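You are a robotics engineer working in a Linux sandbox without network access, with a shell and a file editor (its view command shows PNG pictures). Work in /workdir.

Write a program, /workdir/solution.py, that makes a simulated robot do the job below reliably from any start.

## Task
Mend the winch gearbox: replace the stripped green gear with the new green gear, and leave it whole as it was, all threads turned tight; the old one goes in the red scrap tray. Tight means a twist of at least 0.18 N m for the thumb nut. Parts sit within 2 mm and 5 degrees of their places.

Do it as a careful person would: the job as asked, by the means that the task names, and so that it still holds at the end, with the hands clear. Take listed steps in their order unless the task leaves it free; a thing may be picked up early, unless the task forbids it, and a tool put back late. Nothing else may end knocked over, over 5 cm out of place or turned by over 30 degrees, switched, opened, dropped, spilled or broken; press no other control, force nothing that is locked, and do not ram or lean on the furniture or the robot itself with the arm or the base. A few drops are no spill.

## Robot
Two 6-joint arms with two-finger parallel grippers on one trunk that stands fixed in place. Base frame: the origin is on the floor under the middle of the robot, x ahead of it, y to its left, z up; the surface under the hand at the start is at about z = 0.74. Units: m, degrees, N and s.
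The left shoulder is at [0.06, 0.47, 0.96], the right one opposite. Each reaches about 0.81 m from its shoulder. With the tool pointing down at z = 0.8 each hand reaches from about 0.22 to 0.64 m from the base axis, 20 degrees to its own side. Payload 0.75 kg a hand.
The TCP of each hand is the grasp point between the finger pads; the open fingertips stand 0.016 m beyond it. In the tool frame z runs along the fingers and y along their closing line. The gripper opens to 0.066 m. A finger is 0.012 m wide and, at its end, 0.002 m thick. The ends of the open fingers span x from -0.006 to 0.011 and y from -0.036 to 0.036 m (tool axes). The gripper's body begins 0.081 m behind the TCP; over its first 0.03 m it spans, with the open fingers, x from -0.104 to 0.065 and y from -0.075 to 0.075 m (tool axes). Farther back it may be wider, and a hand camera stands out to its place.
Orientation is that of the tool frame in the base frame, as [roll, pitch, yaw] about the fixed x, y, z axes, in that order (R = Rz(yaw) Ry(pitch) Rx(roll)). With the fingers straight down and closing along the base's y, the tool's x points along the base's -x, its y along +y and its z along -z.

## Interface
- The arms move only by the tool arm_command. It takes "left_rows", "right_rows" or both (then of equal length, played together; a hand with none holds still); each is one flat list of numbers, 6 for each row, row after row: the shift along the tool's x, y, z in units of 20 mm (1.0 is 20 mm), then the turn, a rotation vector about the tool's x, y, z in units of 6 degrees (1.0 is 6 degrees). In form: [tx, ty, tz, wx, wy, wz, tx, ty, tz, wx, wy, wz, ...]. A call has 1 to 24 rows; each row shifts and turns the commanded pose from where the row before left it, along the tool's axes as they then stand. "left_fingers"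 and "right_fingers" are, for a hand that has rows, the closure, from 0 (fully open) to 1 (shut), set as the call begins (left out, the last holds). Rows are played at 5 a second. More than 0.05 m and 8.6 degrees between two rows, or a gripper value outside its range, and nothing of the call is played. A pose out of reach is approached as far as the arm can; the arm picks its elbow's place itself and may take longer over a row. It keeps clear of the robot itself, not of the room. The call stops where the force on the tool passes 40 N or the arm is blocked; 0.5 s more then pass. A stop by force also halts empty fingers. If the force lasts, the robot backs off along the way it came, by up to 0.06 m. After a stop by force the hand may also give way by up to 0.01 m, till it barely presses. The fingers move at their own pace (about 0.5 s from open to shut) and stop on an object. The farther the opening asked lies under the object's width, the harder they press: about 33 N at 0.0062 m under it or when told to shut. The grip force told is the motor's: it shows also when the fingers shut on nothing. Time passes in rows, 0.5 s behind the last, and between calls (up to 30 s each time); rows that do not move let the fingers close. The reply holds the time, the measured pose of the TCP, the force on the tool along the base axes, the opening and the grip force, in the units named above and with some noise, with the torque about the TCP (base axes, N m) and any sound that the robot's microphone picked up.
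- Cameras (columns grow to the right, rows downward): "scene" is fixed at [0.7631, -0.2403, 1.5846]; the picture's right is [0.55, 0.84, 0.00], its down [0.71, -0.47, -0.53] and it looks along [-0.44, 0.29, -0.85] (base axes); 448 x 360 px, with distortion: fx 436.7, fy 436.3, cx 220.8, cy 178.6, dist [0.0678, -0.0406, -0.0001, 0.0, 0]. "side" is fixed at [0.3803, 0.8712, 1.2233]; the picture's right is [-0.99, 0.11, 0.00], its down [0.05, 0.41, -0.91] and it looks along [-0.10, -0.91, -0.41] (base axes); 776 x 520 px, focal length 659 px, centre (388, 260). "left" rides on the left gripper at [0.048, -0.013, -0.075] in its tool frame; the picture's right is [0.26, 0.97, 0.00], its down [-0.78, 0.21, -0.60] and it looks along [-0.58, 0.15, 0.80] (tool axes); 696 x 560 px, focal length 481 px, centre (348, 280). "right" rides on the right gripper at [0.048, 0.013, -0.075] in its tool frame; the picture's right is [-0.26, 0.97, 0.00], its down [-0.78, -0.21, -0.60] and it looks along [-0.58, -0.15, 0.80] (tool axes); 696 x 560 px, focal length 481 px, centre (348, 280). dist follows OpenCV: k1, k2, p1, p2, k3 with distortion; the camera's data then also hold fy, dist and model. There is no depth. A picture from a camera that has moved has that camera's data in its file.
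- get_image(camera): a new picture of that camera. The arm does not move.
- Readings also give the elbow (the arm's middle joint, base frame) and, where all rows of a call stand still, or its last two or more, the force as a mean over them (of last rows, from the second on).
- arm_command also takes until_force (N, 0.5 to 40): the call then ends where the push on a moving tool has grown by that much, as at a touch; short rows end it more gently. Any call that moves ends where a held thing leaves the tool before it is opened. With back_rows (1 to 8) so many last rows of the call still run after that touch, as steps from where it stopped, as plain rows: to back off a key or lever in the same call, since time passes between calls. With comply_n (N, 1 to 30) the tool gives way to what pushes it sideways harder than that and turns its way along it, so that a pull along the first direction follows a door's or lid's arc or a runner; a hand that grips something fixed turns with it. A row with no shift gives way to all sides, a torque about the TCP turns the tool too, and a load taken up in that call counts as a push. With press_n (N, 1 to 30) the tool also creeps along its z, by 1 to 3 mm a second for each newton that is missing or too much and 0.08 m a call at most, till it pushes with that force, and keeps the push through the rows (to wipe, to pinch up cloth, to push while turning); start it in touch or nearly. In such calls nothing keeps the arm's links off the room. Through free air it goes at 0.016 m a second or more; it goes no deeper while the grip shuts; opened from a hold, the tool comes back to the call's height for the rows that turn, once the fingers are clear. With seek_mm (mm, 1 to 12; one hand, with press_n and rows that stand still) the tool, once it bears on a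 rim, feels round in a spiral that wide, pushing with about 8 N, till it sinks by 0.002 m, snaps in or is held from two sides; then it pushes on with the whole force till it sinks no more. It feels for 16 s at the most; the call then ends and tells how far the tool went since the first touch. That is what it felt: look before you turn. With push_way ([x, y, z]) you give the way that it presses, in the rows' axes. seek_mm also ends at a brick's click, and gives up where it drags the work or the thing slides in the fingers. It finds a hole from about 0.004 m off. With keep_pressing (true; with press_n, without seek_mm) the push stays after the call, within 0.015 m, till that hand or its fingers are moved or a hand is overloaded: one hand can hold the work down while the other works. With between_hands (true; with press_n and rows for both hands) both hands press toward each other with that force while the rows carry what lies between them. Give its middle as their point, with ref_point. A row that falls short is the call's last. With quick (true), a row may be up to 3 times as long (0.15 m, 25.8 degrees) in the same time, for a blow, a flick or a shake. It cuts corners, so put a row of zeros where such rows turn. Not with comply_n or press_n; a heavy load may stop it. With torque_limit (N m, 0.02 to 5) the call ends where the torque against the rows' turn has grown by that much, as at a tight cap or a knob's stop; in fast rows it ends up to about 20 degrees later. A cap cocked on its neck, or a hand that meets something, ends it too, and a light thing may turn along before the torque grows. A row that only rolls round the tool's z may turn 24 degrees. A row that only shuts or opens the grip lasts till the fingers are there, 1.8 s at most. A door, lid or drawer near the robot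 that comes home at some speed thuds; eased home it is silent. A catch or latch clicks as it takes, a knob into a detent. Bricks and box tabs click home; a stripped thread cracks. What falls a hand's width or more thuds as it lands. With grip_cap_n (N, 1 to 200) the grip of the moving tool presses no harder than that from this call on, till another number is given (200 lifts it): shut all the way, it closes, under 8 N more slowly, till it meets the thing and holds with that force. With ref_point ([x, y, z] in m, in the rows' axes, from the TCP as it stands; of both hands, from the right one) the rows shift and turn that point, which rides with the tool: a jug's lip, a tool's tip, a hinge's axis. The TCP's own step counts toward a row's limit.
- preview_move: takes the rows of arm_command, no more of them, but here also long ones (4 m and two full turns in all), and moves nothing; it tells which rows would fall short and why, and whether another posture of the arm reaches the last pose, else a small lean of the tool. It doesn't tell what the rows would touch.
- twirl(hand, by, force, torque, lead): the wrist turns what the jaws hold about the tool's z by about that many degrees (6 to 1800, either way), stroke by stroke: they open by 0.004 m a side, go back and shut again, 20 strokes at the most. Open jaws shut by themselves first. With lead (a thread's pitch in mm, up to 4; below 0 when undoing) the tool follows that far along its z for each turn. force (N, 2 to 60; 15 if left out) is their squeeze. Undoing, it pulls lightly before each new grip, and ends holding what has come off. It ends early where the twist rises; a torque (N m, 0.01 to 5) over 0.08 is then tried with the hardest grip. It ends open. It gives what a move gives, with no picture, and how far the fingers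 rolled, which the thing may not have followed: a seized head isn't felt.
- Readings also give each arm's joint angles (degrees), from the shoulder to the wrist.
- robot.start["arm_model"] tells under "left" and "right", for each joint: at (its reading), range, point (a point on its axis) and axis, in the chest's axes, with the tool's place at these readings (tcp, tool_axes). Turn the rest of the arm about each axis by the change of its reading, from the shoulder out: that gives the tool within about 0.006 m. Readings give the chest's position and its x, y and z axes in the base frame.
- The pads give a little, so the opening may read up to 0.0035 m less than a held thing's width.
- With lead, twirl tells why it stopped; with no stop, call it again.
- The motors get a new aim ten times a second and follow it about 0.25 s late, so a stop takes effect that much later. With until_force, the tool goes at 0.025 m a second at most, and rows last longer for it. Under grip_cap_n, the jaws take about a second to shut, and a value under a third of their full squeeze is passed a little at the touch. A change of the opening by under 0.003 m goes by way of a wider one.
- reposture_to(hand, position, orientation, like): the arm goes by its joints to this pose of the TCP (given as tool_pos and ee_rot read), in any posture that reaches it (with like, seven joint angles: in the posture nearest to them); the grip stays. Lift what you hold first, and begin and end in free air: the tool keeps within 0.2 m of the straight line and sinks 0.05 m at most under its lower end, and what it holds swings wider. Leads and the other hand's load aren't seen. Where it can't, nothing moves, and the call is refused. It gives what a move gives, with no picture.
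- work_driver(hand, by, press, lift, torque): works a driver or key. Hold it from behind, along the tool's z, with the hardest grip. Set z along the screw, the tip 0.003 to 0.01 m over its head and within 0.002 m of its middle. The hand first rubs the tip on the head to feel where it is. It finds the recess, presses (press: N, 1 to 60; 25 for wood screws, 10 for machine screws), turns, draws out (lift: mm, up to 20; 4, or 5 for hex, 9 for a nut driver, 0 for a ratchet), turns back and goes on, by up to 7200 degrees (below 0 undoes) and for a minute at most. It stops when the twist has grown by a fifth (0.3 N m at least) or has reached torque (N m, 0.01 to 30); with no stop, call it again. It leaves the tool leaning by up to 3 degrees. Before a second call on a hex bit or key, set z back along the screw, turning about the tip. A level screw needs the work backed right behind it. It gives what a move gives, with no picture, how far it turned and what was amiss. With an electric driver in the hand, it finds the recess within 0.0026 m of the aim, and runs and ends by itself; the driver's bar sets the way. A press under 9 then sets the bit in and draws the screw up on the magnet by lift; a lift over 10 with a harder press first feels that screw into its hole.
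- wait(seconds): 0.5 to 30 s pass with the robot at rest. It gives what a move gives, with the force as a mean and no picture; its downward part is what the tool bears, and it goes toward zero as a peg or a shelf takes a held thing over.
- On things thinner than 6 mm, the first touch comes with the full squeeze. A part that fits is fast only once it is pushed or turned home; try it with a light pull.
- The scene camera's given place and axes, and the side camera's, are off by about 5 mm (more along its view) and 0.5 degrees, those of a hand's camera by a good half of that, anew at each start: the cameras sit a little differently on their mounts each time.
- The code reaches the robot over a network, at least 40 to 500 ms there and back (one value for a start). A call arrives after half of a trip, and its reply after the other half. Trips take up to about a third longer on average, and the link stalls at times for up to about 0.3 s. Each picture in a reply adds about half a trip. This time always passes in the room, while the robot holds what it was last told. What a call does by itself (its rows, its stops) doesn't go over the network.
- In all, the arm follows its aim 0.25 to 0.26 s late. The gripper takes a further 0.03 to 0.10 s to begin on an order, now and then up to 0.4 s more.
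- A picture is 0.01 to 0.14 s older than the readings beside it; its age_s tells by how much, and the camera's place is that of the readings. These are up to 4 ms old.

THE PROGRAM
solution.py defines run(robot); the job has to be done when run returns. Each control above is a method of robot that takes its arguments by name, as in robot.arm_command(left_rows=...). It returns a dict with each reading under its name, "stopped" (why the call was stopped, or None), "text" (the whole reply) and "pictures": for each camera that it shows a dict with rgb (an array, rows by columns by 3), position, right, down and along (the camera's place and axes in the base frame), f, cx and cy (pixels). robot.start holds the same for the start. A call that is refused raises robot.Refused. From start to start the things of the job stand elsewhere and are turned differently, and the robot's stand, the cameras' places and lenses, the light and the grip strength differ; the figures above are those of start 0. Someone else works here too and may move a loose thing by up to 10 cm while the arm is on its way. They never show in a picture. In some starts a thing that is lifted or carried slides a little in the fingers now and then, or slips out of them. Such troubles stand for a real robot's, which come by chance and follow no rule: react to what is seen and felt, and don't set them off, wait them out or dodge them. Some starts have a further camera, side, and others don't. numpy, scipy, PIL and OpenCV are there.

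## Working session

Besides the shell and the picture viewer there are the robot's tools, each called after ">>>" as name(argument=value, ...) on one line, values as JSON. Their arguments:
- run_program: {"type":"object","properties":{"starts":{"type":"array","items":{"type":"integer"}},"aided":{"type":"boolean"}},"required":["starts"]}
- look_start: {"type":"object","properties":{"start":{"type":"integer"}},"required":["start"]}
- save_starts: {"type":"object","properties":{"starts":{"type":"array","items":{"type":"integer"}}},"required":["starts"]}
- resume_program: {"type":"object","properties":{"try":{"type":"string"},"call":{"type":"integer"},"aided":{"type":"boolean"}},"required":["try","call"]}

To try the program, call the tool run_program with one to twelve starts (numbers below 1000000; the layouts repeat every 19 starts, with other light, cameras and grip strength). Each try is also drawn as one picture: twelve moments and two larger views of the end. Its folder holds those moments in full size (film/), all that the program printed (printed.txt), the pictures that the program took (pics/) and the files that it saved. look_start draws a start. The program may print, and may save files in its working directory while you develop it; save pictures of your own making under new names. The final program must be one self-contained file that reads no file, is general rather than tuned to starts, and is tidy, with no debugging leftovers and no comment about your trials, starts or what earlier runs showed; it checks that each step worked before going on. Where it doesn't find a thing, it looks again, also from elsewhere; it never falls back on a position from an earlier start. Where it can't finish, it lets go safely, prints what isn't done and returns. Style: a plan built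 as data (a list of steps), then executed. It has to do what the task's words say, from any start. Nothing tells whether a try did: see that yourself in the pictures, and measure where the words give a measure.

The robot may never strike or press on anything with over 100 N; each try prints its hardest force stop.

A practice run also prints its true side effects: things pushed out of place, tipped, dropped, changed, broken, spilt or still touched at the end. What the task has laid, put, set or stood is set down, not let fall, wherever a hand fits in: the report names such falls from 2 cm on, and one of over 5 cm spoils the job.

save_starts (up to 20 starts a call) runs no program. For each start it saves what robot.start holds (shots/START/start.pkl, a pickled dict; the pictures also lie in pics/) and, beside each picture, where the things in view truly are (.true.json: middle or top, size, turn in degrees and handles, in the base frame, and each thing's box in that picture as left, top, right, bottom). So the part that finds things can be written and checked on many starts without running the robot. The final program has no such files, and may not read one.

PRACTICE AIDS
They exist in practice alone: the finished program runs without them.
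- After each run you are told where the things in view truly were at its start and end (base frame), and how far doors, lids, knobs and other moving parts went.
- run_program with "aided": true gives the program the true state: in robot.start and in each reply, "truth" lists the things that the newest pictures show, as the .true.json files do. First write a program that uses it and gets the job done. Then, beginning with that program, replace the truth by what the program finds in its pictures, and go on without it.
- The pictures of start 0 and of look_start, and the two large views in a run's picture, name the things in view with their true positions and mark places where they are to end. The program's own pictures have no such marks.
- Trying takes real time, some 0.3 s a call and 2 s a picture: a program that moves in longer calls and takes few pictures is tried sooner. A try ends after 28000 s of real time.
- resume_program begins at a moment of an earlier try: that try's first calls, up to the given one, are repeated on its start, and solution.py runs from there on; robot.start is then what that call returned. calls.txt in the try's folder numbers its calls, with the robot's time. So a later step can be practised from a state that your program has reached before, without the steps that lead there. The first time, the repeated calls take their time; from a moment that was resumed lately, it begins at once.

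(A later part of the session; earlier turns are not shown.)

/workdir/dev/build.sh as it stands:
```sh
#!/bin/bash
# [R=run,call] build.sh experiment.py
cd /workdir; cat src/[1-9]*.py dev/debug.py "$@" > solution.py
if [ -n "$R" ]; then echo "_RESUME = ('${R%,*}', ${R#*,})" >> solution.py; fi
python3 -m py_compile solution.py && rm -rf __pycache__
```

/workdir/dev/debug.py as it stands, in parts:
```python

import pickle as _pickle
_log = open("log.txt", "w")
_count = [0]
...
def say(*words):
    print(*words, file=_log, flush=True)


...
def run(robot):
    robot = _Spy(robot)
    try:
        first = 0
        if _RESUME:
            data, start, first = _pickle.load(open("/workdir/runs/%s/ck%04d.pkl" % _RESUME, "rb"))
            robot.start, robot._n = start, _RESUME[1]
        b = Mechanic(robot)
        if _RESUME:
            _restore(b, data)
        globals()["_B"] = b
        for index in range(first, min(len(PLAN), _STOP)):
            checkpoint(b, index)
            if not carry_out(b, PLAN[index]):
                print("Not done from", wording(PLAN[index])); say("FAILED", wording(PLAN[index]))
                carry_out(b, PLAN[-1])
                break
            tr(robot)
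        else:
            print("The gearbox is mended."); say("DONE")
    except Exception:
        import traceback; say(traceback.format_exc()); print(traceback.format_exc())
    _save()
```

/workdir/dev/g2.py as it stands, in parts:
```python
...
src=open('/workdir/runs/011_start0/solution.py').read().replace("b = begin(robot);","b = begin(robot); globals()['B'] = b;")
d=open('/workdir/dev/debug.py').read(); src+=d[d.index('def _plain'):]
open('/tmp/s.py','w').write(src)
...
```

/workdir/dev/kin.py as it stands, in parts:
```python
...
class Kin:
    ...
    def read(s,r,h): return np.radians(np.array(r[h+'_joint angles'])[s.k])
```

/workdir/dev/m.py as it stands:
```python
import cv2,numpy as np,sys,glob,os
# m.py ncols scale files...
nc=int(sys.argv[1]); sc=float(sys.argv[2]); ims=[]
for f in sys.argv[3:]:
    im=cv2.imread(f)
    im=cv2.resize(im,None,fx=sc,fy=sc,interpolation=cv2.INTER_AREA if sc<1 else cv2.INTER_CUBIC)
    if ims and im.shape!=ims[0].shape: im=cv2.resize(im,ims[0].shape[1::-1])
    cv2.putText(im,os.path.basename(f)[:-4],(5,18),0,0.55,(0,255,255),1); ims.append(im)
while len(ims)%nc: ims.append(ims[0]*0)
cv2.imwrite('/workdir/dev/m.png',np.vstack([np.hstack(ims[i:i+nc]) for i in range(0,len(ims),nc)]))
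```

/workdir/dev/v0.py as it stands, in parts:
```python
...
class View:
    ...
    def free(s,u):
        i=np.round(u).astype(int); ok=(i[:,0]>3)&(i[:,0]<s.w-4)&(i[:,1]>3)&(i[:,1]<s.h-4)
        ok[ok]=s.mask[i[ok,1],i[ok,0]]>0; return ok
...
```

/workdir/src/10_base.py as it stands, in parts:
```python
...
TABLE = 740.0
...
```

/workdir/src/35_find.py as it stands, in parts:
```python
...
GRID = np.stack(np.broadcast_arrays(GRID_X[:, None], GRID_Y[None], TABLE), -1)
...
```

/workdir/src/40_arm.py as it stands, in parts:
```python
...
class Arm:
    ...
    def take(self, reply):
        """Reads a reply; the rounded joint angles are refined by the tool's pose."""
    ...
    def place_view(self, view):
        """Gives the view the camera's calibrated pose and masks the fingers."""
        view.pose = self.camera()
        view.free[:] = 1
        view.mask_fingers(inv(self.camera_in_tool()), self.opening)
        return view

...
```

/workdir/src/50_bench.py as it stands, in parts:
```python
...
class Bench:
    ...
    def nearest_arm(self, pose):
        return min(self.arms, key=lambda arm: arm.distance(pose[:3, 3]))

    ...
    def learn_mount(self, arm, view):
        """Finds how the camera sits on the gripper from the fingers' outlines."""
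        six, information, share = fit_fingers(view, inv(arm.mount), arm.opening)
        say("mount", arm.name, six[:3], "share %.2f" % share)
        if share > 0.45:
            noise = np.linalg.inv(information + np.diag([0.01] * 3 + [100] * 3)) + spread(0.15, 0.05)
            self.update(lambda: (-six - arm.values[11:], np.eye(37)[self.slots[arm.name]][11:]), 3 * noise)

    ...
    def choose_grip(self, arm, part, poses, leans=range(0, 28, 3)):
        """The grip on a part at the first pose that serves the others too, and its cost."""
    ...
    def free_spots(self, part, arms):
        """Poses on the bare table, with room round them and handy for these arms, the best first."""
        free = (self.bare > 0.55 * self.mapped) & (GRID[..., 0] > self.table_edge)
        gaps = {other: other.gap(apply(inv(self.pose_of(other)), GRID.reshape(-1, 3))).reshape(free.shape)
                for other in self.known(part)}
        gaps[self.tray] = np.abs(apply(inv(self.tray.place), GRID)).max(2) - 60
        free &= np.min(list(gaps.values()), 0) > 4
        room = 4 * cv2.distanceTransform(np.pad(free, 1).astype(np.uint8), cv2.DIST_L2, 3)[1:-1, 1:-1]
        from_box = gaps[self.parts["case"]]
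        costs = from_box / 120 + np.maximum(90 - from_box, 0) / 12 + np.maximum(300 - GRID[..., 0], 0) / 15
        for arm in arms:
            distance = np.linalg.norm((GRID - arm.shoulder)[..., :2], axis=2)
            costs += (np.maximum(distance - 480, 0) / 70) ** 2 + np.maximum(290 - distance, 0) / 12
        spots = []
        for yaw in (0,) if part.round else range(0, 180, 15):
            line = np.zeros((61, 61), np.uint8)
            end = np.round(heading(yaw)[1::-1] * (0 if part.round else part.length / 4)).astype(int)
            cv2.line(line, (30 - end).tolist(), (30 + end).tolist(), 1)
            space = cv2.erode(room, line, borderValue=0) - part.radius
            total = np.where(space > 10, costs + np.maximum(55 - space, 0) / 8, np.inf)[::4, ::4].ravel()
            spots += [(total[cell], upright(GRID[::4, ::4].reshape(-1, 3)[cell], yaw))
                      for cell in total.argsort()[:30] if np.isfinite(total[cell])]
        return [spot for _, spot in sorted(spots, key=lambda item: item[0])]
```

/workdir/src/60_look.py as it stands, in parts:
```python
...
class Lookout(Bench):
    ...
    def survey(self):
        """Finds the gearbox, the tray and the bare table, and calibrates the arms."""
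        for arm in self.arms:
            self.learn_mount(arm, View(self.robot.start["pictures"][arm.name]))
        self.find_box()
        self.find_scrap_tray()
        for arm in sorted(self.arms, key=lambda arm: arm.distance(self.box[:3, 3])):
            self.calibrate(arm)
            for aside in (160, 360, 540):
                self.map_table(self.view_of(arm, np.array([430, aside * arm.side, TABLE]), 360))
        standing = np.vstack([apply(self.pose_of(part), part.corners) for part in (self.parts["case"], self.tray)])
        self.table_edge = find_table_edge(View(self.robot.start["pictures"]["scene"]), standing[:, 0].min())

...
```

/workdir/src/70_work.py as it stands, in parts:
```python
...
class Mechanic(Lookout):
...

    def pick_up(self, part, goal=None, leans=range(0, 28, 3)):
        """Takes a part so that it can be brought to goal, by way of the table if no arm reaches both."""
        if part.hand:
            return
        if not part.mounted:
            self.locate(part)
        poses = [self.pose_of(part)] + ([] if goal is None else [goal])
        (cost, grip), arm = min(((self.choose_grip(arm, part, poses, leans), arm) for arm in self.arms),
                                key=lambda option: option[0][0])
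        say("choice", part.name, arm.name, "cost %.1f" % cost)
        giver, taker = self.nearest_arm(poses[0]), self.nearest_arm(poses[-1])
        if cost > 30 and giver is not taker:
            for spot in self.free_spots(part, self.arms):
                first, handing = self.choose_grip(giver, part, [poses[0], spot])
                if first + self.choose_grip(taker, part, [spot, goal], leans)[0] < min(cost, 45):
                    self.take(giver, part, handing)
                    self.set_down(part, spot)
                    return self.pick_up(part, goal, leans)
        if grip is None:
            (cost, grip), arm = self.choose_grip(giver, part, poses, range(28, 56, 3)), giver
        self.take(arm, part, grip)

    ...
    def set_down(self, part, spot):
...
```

>>> run_program(starts=[1,4,5,14], aided=true)

```text
start 1: the program ran to its end; ended at 74 s after 39 calls; force stops 0; side effects: none; picture: runs/022_start1/film.png
truly, at the start (base frame, m): gearbox case middle [0.458, -0.142, 0.786], turned -89.0 degrees; orange gear middle [0.458, -0.124, 0.795], turned -89.0 degrees; green gear middle [0.489, 0.107, 0.763], turned -36.0 degrees; blue drum gear middle [0.459, -0.196, 0.804], turned -89.0 degrees; bridge bar middle [0.458, -0.142, 0.822], turned -89.0 degrees; thumb nut middle [0.457, -0.042, 0.832], turned -89.0 degrees; thumb nut middle [0.459, -0.242, 0.832], turned -89.0 degrees; stripped green gear middle [0.461, -0.16, 0.8], turned -89.0 degrees; winch scrap top [0.414, -0.369, 0.744], turned -110.0 degrees; peg board middle [0.401, 0.142, 0.752], turned -68.0 degrees; red scrap tray middle [0.414, -0.369, 0.755], turned -110.0 degrees; twenty-four-tooth gear middle [0.58, 0.02, 0.747], turned -50.0 degrees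; forty-tooth gear middle [0.58, 0.079, 0.747], turned -126.0 degrees; thirty-six-tooth gear middle [0.58, -0.039, 0.747], turned -78.0 degrees; gears tray middle [0.61, 0.02, 0.76], turned -90.0 degrees; nine-hole beam middle [0.56, -0.36, 0.745], turned -28.0 degrees
truly, at the end (base frame, m): gearbox case middle [0.458, -0.142, 0.786], turned -89.0 degrees; orange gear middle [0.458, -0.124, 0.795], turned -89.0 degrees; green gear middle [0.489, 0.107, 0.763], turned -36.0 degrees; blue drum gear middle [0.459, -0.196, 0.804], turned -89.0 degrees; bridge bar middle [0.458, -0.142, 0.822], turned -89.0 degrees; thumb nut middle [0.457, -0.042, 0.832], turned -89.0 degrees; thumb nut middle [0.459, -0.242, 0.832], turned -89.0 degrees; stripped green gear middle [0.461, -0.16, 0.8], turned -89.0 degrees; winch scrap top [0.414, -0.369, 0.744], turned -110.0 degrees; peg board middle [0.401, 0.142, 0.752], turned -68.0 degrees; fifteen-hole beam middle [0.578, 0.234, 0.749], turned -88.0 degrees; forty-tooth gear middle [0.58, 0.079, 0.747], turned -126.0 degrees; eleven-hole beam middle [0.606, 0.24, 0.749], turned -91.0 degrees; memory stick middle [0.534, 0.334, 0.744], turned -70.0 degrees; twenty-four-tooth gear middle [0.58, 0.02, 0.747], turned -50.0 degrees; beams tray middle [0.62, 0.24, 0.76], turned -90.0 degrees
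truly, parts that move: main mouse second button slides from 0 (shut) to 1 (open) mm: -0 at the start, -0 to -0 on the way, -0 at the end; main mouse wheel turns from 0 (shut) to 360 (open) degrees: -0 at the start, -0 to -0 on the way, -0 at the end; main mouse main button slides from 0 (shut) to 1 (open) mm: -0 at the start, -0 to -0 on the way, -0 at the end; tower power button slides from 0 (shut) to 2 (open) mm: -0 at the start, -0 to -0 on the way, -0 at the end
The gearbox is mended.

start 4: the program ran to its end; ended at 67 s after 39 calls; force stops 0; side effects: none; picture: runs/022_start4/film.png
truly, at the start (base frame, m): gearbox case middle [0.479, -0.094, 0.786], turned -97.0 degrees; orange gear middle [0.481, -0.076, 0.795], turned -97.0 degrees; green gear middle [0.461, 0.157, 0.765], turned 129.0 degrees; blue drum gear middle [0.472, -0.148, 0.804], turned -97.0 degrees; bridge bar middle [0.479, -0.094, 0.822], turned -97.0 degrees; thumb nut middle [0.492, 0.005, 0.832], turned -97.0 degrees; thumb nut middle [0.466, -0.194, 0.832], turned -97.0 degrees; stripped green gear middle [0.479, -0.113, 0.8], turned -97.0 degrees; winch scrap top [0.466, -0.357, 0.744], turned -81.0 degrees; peg board middle [0.447, 0.209, 0.752], turned -85.0 degrees; red scrap tray middle [0.466, -0.357, 0.755], turned -81.0 degrees; twenty-four-tooth gear middle [0.63, 0.07, 0.747], turned -50.0 degrees; thirty-six-tooth gear middle [0.63, 0.011, 0.747], turned -78.0 degrees; forty-tooth gear middle [0.63, 0.129, 0.747], turned -126.0 degrees; gears tray middle [0.66, 0.07, 0.76], turned -90.0 degrees; nine-hole beam middle [0.61, -0.31, 0.745], turned -28.0 degrees
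truly, at the end (base frame, m): gearbox case middle [0.479, -0.094, 0.786], turned -97.0 degrees; orange gear middle [0.481, -0.076, 0.795], turned -97.0 degrees; green gear middle [0.461, 0.157, 0.765], turned 129.0 degrees; blue drum gear middle [0.472, -0.148, 0.804], turned -97.0 degrees; bridge bar middle [0.479, -0.094, 0.822], turned -97.0 degrees; thumb nut middle [0.492, 0.005, 0.832], turned -97.0 degrees; thumb nut middle [0.466, -0.194, 0.832], turned -97.0 degrees; stripped green gear middle [0.479, -0.113, 0.8], turned -97.0 degrees; winch scrap top [0.466, -0.357, 0.744], turned -81.0 degrees; peg board middle [0.447, 0.209, 0.752], turned -85.0 degrees; forty-tooth gear middle [0.63, 0.129, 0.747], turned -126.0 degrees; memory stick middle [0.584, 0.384, 0.744], turned -70.0 degrees; red scrap tray middle [0.466, -0.357, 0.755], turned -81.0 degrees; twenty-four-tooth gear middle [0.63, 0.07, 0.747], turned -50.0 degrees; eleven-hole beam middle [0.656, 0.29, 0.749], turned -91.0 degrees; beams tray middle [0.67, 0.29, 0.76], turned -90.0 degrees
truly, parts that move: main mouse second button slides from 0 (shut) to 1 (open) mm: -0 at the start, -0 to -0 on the way, -0 at the end; main mouse wheel turns from 0 (shut) to 360 (open) degrees: -0 at the start, -0 to -0 on the way, -0 at the end; main mouse main button slides from 0 (shut) to 1 (open) mm: -0 at the start, -0 to -0 on the way, -0 at the end; tower power button slides from 0 (shut) to 2 (open) mm: -0 at the start, -0 to -0 on the way, -0 at the end
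The gearbox is mended.

start 5: the program ran to its end; ended at 83 s after 40 calls; force stops 0; side effects: none; picture: runs/022_start5/film.png
truly, at the start (base frame, m): gearbox case middle [0.342, 0.054, 0.786], turned -43.0 degrees; orange gear middle [0.329, 0.067, 0.795], turned -43.0 degrees; green gear middle [0.352, 0.279, 0.767], turned -117.0 degrees; blue drum gear middle [0.382, 0.017, 0.804], turned -43.0 degrees; bridge bar middle [0.342, 0.054, 0.822], turned -43.0 degrees; thumb nut middle [0.269, 0.123, 0.832], turned -43.0 degrees; thumb nut middle [0.415, -0.014, 0.832], turned -43.0 degrees; stripped green gear middle [0.357, 0.044, 0.8], turned -43.0 degrees; winch scrap top [0.317, -0.166, 0.744], turned 50.0 degrees; peg board middle [0.392, 0.236, 0.752], turned -90.0 degrees; forty-tooth gear middle [0.53, 0.179, 0.747], turned -126.0 degrees; twenty-four-tooth gear middle [0.53, 0.12, 0.747], turned -50.0 degrees; gears tray middle [0.56, 0.12, 0.76], turned -90.0 degrees; thirty-six-tooth gear middle [0.53, 0.061, 0.747], turned -78.0 degrees; twenty-tooth gear middle [0.59, 0.179, 0.747], turned -111.0 degrees; fifteen-hole beam middle [0.528, 0.334, 0.749], turned -88.0 degrees
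truly, at the end (base frame, m): gearbox case middle [0.342, 0.054, 0.786], turned -43.0 degrees; orange gear middle [0.329, 0.067, 0.795], turned -43.0 degrees; green gear middle [0.352, 0.279, 0.767], turned -117.0 degrees; blue drum gear middle [0.382, 0.017, 0.804], turned -43.0 degrees; bridge bar middle [0.342, 0.054, 0.822], turned -43.0 degrees; thumb nut middle [0.269, 0.123, 0.832], turned -43.0 degrees; thumb nut middle [0.415, -0.014, 0.832], turned -43.0 degrees; stripped green gear middle [0.357, 0.044, 0.8], turned -43.0 degrees; winch scrap top [0.317, -0.166, 0.744], turned 50.0 degrees; peg board middle [0.392, 0.236, 0.752], turned -90.0 degrees; memory stick middle [0.484, 0.434, 0.744], turned -70.0 degrees; fifteen-hole beam middle [0.528, 0.334, 0.749], turned -88.0 degrees; forty-tooth gear middle [0.53, 0.179, 0.747], turned -126.0 degrees; eleven-hole beam middle [0.556, 0.34, 0.749], turned -91.0 degrees; beams tray middle [0.57, 0.34, 0.76], turned -90.0 degrees; generator crank middle [0.613, -0.5, 0.823], turned to -0.0 degrees (shut 0.0, open 360.0)
truly, parts that move: generator crank turns from 0 (shut) to 360 (open) degrees: -0 at the start, -0 to -0 on the way, -0 at the end; main mouse second button slides from 0 (shut) to 1 (open) mm: -0 at the start, -0 to -0 on the way, -0 at the end; disc tray slides from 0 (shut) to 140 (open) mm: 0 at the start, 0 to 0 on the way, 0 at the end; tower power button slides from 0 (shut) to 2 (open) mm: -0 at the start, -0 to -0 on the way, -0 at the end
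The gearbox is mended.

start 14: the program ran to its end; ended at 70 s after 40 calls; force stops 0; side effects: none; picture: runs/022_start14/film.png
truly, at the start (base frame, m): gearbox case middle [0.27, 0.042, 0.786], turned -73.0 degrees; orange gear middle [0.265, 0.059, 0.795], turned -73.0 degrees; green gear middle [0.273, 0.233, 0.77], turned -105.0 degrees; blue drum gear middle [0.287, -0.01, 0.804], turned -73.0 degrees; bridge bar middle [0.27, 0.042, 0.822], turned -73.0 degrees; thumb nut middle [0.241, 0.138, 0.832], turned -73.0 degrees; thumb nut middle [0.3, -0.053, 0.832], turned -73.0 degrees; stripped green gear middle [0.278, 0.025, 0.8], turned -73.0 degrees; winch scrap top [0.343, -0.188, 0.744], turned 179.0 degrees; red scrap tray middle [0.343, -0.188, 0.755], turned 179.0 degrees; model wheel middle [0.494, -0.1, 0.755], turned -58.0 degrees; wheels tray middle [0.52, -0.1, 0.76], turned -90.0 degrees; model wheel middle [0.546, -0.04, 0.755], turned -52.0 degrees; model wheel middle [0.546, -0.16, 0.755], turned -62.0 degrees; nine-hole beam middle [0.46, -0.26, 0.745], turned -28.0 degrees; thirty-six-tooth gear middle [0.48, 0.061, 0.747], turned -78.0 degrees
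truly, at the end (base frame, m): gearbox case middle [0.27, 0.042, 0.786], turned -73.0 degrees; orange gear middle [0.265, 0.059, 0.795], turned -73.0 degrees; green gear middle [0.273, 0.233, 0.77], turned -105.0 degrees; blue drum gear middle [0.287, -0.01, 0.804], turned -73.0 degrees; bridge bar middle [0.27, 0.042, 0.822], turned -73.0 degrees; thumb nut middle [0.241, 0.138, 0.832], turned -73.0 degrees; thumb nut middle [0.3, -0.053, 0.832], turned -73.0 degrees; stripped green gear middle [0.278, 0.025, 0.8], turned -73.0 degrees; winch scrap top [0.343, -0.188, 0.744], turned 179.0 degrees; peg board middle [0.266, 0.244, 0.752], turned -94.0 degrees; memory stick middle [0.434, 0.434, 0.744], turned -70.0 degrees; generator crank middle [0.563, -0.5, 0.823], turned to -0.0 degrees (shut 0.0, open 360.0); generator pinion middle [0.573, -0.535, 0.84], turned to 0.0 degrees (shut 0.0, open 360.0); forty-tooth gear middle [0.48, 0.179, 0.747], turned -126.0 degrees; eleven-hole beam middle [0.506, 0.34, 0.749], turned -91.0 degrees; twenty-four-tooth gear middle [0.48, 0.12, 0.747], turned -50.0 degrees
truly, parts that move: tower power button slides from 0 (shut) to 2 (open) mm: -0 at the start, -0 to -0 on the way, -0 at the end; main mouse second button slides from 0 (shut) to 1 (open) mm: -0 at the start, -0 to -0 on the way, -0 at the end; main mouse wheel turns from 0 (shut) to 360 (open) degrees: -0 at the start, -0 to -0 on the way, -0 at the end; main mouse main button slides from 0 (shut) to 1 (open) mm: -0 at the start, -0 to -0 on the way, -0 at the end; generator crank turns from 0 (shut) to 360 (open) degrees: -0 at the start, -0 to -0 on the way, -0 at the end; generator pinion turns from 0 (shut) to 360 (open) degrees: 0 at the start, 0 to 0 on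 the way, 0 at the end
The gearbox is mended.
```

```bash
cd /workdir && sed -i 's/print("The gearbox is mended."); say("DONE")/print("Reached step", min(len(PLAN), _STOP), "of", len(PLAN)); say("DONE")/' dev/debug.py; cut -c1-170 runs/022_start1/log.txt; for s in 4 5 14; do echo; grep -vE "surprise|mount" runs/022_start$s/log.txt | cut -c1-150; done
```

```text
CHECKPOINT 0 step 0 look the bench over clock 0 cpu 0
mount left [ 2.17 -0.29 -3.56] share 0.70
mount right [ 1.59 -0.76 -4.03] share 0.78
find gearbox 1.7127894163131714
n001_sight_right call 4 score 0.57 n 1198 [23.19 24.29  3.1 ] [-0.76 -3.19  3.13]
      surprise 4.4 box [ 475.58 -123.54] -87.0
find tray 0.5691523104906082
mount right [ 0.4  -0.41  0.39] share 0.04
n002_sight_right call 7 score 0.56 n 1206 [ 0.11 -0.33  0.12] [-0.06 -0.04  0.04]
      surprise 0.2 box [ 466.88 -140.52] -87.6
mount right [ 0.01 -0.02 -0.  ] share 0.02
n004_sight_right call 9 score 0.63 n 513 [0.4  2.55 0.6 ] [0.33 0.67 0.23]
      surprise 4.4 box [ 466.82 -140.9 ] -88.3
mount right [-1.03 -1.05 -0.31] share 0.02
n006_sight_right call 12 score 0.58 n 1009 [-0.09 -0.75 -0.38] [ 0.02 -0.1  -0.1 ]
      surprise 2.2 box [ 464.23 -142.45] -89.4
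mount right [-0.74  0.18 -0.32] share 0.02
n008_sight_right call 14 score 0.56 n 1030 [-0.25  0.14  0.13] [-0.13 -0.09 -0.05]
      surprise 0.7 box [ 463.76 -141.33] -89.2
mount left [ 1.11 -0.1  -1.01] share 0.01
n013_sight_left call 23 score 0.51 n 838 [11.07 -9.9   5.92] [ 1.09 -5.03 -3.26]
      surprise 4.1 box [ 463.6  -141.09] -89.2
mount left [ 0.52  0.02 -0.65] share 0.04
n015_sight_left call 25 score 0.48 n 1131 [-1.13 -0.8   1.76] [0.2  0.1  0.15]
      surprise 2.8 box [ 463.84 -139.96] -89.1
mount left [ 0.62  0.56 -0.12] share 0.03
n017_sight_left call 28 score 0.46 n 518 [-0.37 -0.22  0.41] [ 0.07 -0.32  0.32]
      surprise 2.6 box [ 462.6  -138.87] -88.9
mount left [ 5.22 -2.26  4.84] share 0.05
n019_sight_left call 30 score 0.50 n 769 [0.68 0.04 0.12] [-0.13 -0.08 -0.19]
      surprise 2.8 box [ 463.49 -138.9 ] -89.1
    truth gearbox 458 -142 786 y-89 t0; green g 489 107 763 y-36 t13; blue dr 459 -196 804 y-89 t0; bridge  458 -142 822 y-89 t0; thumb n 457 -42 832 y-89 t0; thumb n 459
CHECKPOINT 36 step 1 peek new gear clock 70 cpu 7
n024_measure_new_gear call 39 score 0.40 n 311 [ 3.2  -3.1   4.45] [11.66  4.89  0.34]
n025_measure_new_gear call 39 score 0.37 n 311 [ 0.25 -0.24  0.29] [1.71 1.82 0.16]
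    truth gearbox 458 -142 786 y-89 t0; green g 489 107 763 y-36 t13; blue dr 459 -196 804 y-89 t0; bridge  458 -142 822 y-89 t0; thumb n 457 -42 832 y-89 t0; thumb n 459
located [492.45 114.51 745.32] [494.43 110.6  761.74] 14.962132621275188
left inf
right inf
spot drum-end nut left [array([340., 264.])]
spot drum-end nut right [array([ 340., -152.])]
spot bridge bar left [array([404., 312.])]
spot bridge bar right [array([ 452., -616.])]
relay [array([ 340., -152.]), array([ 324., -136.]), array([ 340., -136.])] edge 270.1742538403374
    truth gearbox 458 -142 786 y-89 t0; green g 489 107 763 y-36 t13; blue dr 459 -196 804 y-89 t0; bridge  458 -142 822 y-89 t0; thumb n 457 -42 832 y-89 t0; thumb n 459
DONE

CHECKPOINT 0 step 0 look the bench over clock 0 cpu 0
find gearbox 1.9522399306297302
n001_sight_right call 4 score 0.56 n 1137 [12.95  0.08  0.82] [-2.31 -0.36 -4.54]
find tray 0.6875675767660141
n002_sight_right call 7 score 0.55 n 1181 [ 0.05 -0.65 -0.29] [0.02 0.15 0.06]
n004_sight_right call 9 score 0.58 n 610 [-1.49  3.4  -0.22] [0.26 1.31 0.32]
n006_sight_right call 12 score 0.55 n 1056 [ 0.84 -0.3  -0.08] [ 0.11 -0.12 -0.13]
n008_sight_right call 14 score 0.54 n 1048 [ 0.1  -0.11  0.25] [-0.1  -0.04 -0.06]
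n013_sight_left call 23 score 0.54 n 1136 [11.95 -1.98  1.06] [ 3.84 -5.06 -1.8 ]
n015_sight_left call 25 score 0.57 n 962 [0.41 0.78 0.96] [ 0.35 -0.38  0.44]
n017_sight_left call 28 score 0.52 n 581 [ 0.8  -1.12  1.33] [0.29 0.04 0.31]
n019_sight_left call 30 score 0.58 n 879 [-0.46  0.19 -0.25] [-0.06 -0.34 -0.15]
    truth gearbox 479 -94 786 y-97 t0; green g 461 157 765 y129 t19; blue dr 472 -148 804 y-97 t0; bridge  479 -94 822 y-97 t0; thumb n 492 5 832 y-97
CHECKPOINT 36 step 1 peek new gear clock 64 cpu 7
n024_measure_new_gear call 39 score 0.38 n 310 [-0.72 -4.51  6.42] [15.15 -1.21  0.83]
n025_measure_new_gear call 39 score 0.47 n 309 [-0.71  0.93  0.08] [4.89 2.99 1.86]
    truth gearbox 479 -94 786 y-97 t0; green g 461 157 765 y129 t19; blue dr 472 -148 804 y-97 t0; bridge  479 -94 822 y-97 t0; thumb n 492 5 832 y-97
located [455.42 166.93 747.54] [456.11 161.11 763.5 ] 20.173577920022055
left inf
right inf
spot drum-end nut left [array([388., 344.])]
spot drum-end nut right [array([ 532., -568.])]
spot bridge bar left [array([468., 392.])]
spot bridge bar right [array([ 484., -584.])]
relay [array([372., -72.]), array([388.,  -8.]), array([388., -24.])] edge 306.81205870022336
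    truth gearbox 479 -94 786 y-97 t0; green g 461 157 765 y129 t19; blue dr 472 -148 804 y-97 t0; bridge  479 -94 822 y-97 t0; thumb n 492 5 832 y-97
DONE

CHECKPOINT 0 step 0 look the bench over clock 0 cpu 0
find gearbox 1.1187218055129051
n001_sight_left call 4 score 0.54 n 976 [ -1.35 -21.39  -0.2 ] [-1.17 -1.18  1.24]
find tray 0.5297870449721813
n002_sight_left call 7 score 0.53 n 926 [ 0.43  0.14 -0.17] [-0.15  0.1   0.06]
n004_sight_left call 9 score 0.50 n 918 [ 0.5   1.18 -0.75] [ 0.1  -0.11  0.06]
n006_sight_left call 12 score 0.53 n 1022 [ 0.6  -1.92 -0.  ] [-0.22  0.3   0.15]
n008_sight_left call 14 score 0.56 n 817 [-0.06 -0.02 -0.06] [ 0.05  0.03 -0.02]
n013_sight_right call 23 score 0.49 n 953 [ 1.31 -1.86  1.94] [ 1.8   0.76 -5.79]
n015_sight_right call 25 score 0.53 n 689 [-1.5   0.09 -0.56] [-0.41  0.35  0.07]
n017_sight_right call 28 score 0.53 n 751 [ 1.29 -0.14 -0.39] [-0.14  0.07 -0.25]
n019_sight_right call 30 score 0.50 n 917 [ 0.28 -0.24  0.57] [ 0.1  -0.11 -0.18]
    truth gearbox 342 54 786 y-43 t0; green g 352 279 767 y-117 t0; blue dr 382 17 804 y-43 t0; bridge  342 54 822 y-43 t0; thumb n 269 123 832 y-43 t
CHECKPOINT 36 step 1 peek new gear clock 76 cpu 6
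n024_measure_new_gear call 40 score 0.43 n 312 [ 1.35 -0.56  4.38] [ 0.37  1.72 -0.03]
n025_measure_new_gear call 40 score 0.43 n 312 [-0.13 -0.01  0.18] [0.06 0.03 0.05]
    truth gearbox 342 54 786 y-43 t0; green g 352 279 767 y-117 t0; blue dr 382 17 804 y-43 t0; bridge  342 54 822 y-43 t0; thumb n 269 123 832 y-43 t
located [360.94 277.16 744.57] [361.46 277.03 761.56] 1.8087090647470137
left 3.391821476287589
right inf
spot drum-end nut left [array([356., 440.])]
spot drum-end nut right [array([ 404., -312.])]
spot bridge bar left [array([372., 392.])]
spot bridge bar right [array([ 404., -424.])]
relay [array([436., 120.]), array([420., 136.]), array([436., 136.])] edge 240.0
    truth gearbox 342 54 786 y-43 t0; green g 352 279 767 y-117 t0; blue dr 382 17 804 y-43 t0; bridge  342 54 822 y-43 t0; thumb n 269 123 832 y-43 t
DONE

CHECKPOINT 0 step 0 look the bench over clock 0 cpu 0
find gearbox 1.8835919424891472
n001_sight_left call 4 score 0.52 n 1072 [24.56 -6.73 -1.2 ] [-0.08 -2.31 -2.52]
find tray 0.6709417775273323
n002_sight_left call 7 score 0.51 n 1135 [-0.23  0.53 -0.34] [ 0.01 -0.05 -0.02]
n004_sight_left call 9 score 0.51 n 785 [0.83 1.31 0.17] [ 0.36 -0.25  0.37]
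n006_sight_left call 12 score 0.58 n 858 [ 0.76 -0.56  0.08] [-0.13  0.06  0.14]
n008_sight_left call 14 score 0.56 n 958 [0.34 0.14 0.16] [ 0.17 -0.04 -0.05]
n013_sight_right call 23 score 0.56 n 1162 [ 8.53 -4.93 -1.88] [-1.25  0.83  0.8 ]
n015_sight_right call 25 score 0.57 n 649 [-0.12  1.07  0.6 ] [-0.03  0.51  0.13]
n017_sight_right call 28 score 0.55 n 1021 [ 1.1  -0.97 -0.65] [-0.21  0.01 -0.23]
n019_sight_right call 30 score 0.54 n 1026 [-0.01  0.07  0.37] [-0.3   0.18 -0.06]
    truth gearbox 270 42 786 y-73 t0; green g 273 233 770 y-105 t7; blue dr 287 -10 804 y-73 t0; bridge  270 42 822 y-73 t0; thumb n 241 138 832 y-73 
CHECKPOINT 36 step 1 peek new gear clock 65 cpu 7
n024_measure_new_gear call 40 score 0.43 n 335 [-2.25 -0.31  5.54] [ 2.22 -6.21  1.51]
n025_measure_new_gear call 40 score 0.43 n 335 [-0.06  0.04  0.13] [-0.06 -0.04  0.71]
    truth gearbox 270 42 786 y-73 t0; green g 273 233 770 y-105 t7; blue dr 287 -10 804 y-73 t0; bridge  270 42 822 y-73 t0; thumb n 241 138 832 y-73 
located [279.33 231.13 745.78] [277.5  230.44 762.67] 6.618233771141479
left 4.001783016178915
right inf
spot drum-end nut left [array([356., 376.])]
spot drum-end nut right [array([ 340., -376.])]
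spot bridge bar left [array([404., 152.])]
spot bridge bar right [array([ 372., -472.])]
relay [array([388., 104.]), array([388., 120.]), array([388.,  88.])] edge 240.0
    truth gearbox 270 42 786 y-73 t0; green g 273 233 770 y-105 t7; blue dr 287 -10 804 y-73 t0; bridge  270 42 822 y-73 t0; thumb n 241 138 832 y-73 
DONE
```

```bash
cd /workdir && python3 dev/m.py 5 1 $(ls runs/022_start4/*map.jpg | sed -n '4,7p;12,14p') $(ls runs/022_start14/*map.jpg | sed -n '5,7p;12,14p') $(ls runs/022_start1/*map.jpg | sed -n '14p') $(ls runs/022_start5/*map.jpg | sed -n '14p')
```

```text
(no output)
```

View /workdir/dev/m.png

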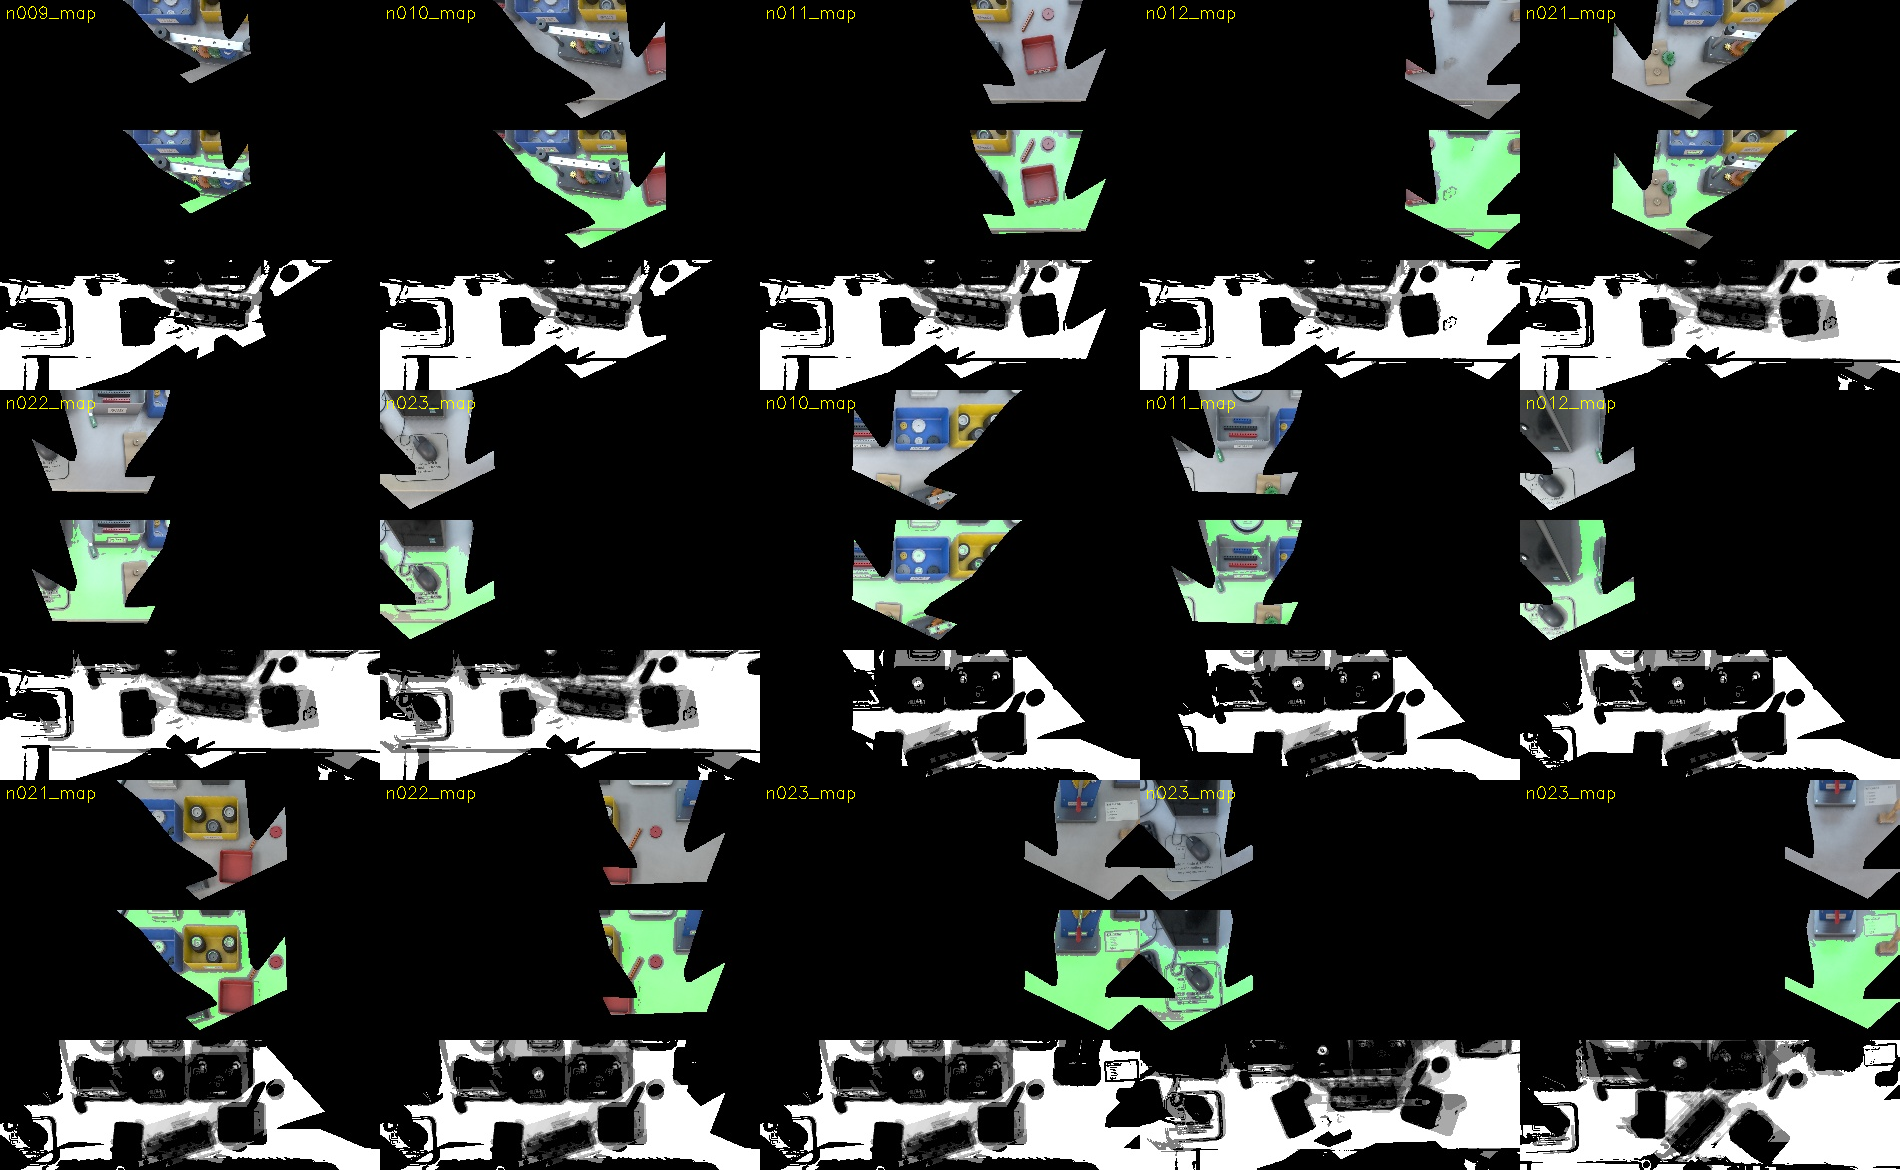

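```bash
cd /workdir && cat > dev/ed.py <<'E'
def sub(path, old, new, count=1):
    path='/workdir/src/'+path if '/' not in path else path
    import glob
    path=glob.glob(path+'*')[0]
    s=open(path).read(); assert old in s, (path, old); open(path,'w').write(s.replace(old,new,count))
E
python3 - <<'E'
import sys; sys.path.insert(0,'/workdir/dev')
from ed import sub
sub('50','''        six, information, share = fit''','''        view.free[:] = 1
        six, information, share = fit''')
sub('50','''        costs = from_box / 120 + np.maximum(90 - from_box, 0) / 12 + np.maximum(300 - GRID[..., 0], 0) / 15
''','''        costs = from_box / 120 + np.maximum(80 - from_box, 0) / 15 + np.maximum(300 - GRID[..., 0], 0) / 15
        costs += np.maximum(GRID[..., 0] - self.table_edge - 130, 0) * np.abs(GRID[..., 1]) / 10000
''')
sub('60','''np.array([430, aside * arm.side, TABLE]), 360''','''np.array([390, aside * arm.side, TABLE]), 360''')
sub('60','(160, 360, 540)','(140, 330, 500)')
sub('70','''            for spot in self.free_spots(part, self.arms):
                first, handing = self.choose_grip(giver, part, [poses[0], spot])
                if first + self.choose_grip(taker, part, [spot, goal], leans)[0] < min(cost, 45):
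                    self.take(giver, part, handing)
                    self.set_down(part, spot)
                    return self.pick_up(part, goal, leans)
''','''            for rank, spot in enumerate(self.free_spots(part, self.arms)[:30]):
                first, handing = self.choose_grip(giver, part, [poses[0], spot])
                relays.append((rank / 8 + first + self.choose_grip(taker, part, [spot, goal])[0], handing, spot))
        total, handing, spot = min(relays, key=lambda relay: relay[0])
        say("relay", "%.1f" % total, None if spot is None else spot[:2, 3])
        if total + 8 < cost:
            self.take(giver, part, handing)
            self.set_down(part, spot)
            return self.pick_up(part, goal)
''')
sub('70','''        giver, taker = self.nearest_arm(poses[0]), self.nearest_arm(poses[-1])
        if cost > 30 and''','''        giver, taker, relays = self.nearest_arm(poses[0]), self.nearest_arm(poses[-1]), [(np.inf, None, None)]
        if cost > 20 and''')
sub('70','def pick_up(self, part, goal=None, leans=range(0, 28, 3)):','def pick_up(self, part, goal=None):')
sub('70','self.choose_grip(arm, part, poses, leans), arm)','self.choose_grip(arm, part, poses), arm)')
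sub('dev/debug.py' if 0 else '/workdir/dev/debug.py','import pickle as _pickle','import pickle as _pickle\ncv2.setNumThreads(1)')
E
dev/build.sh
```

```text
(no output)
```

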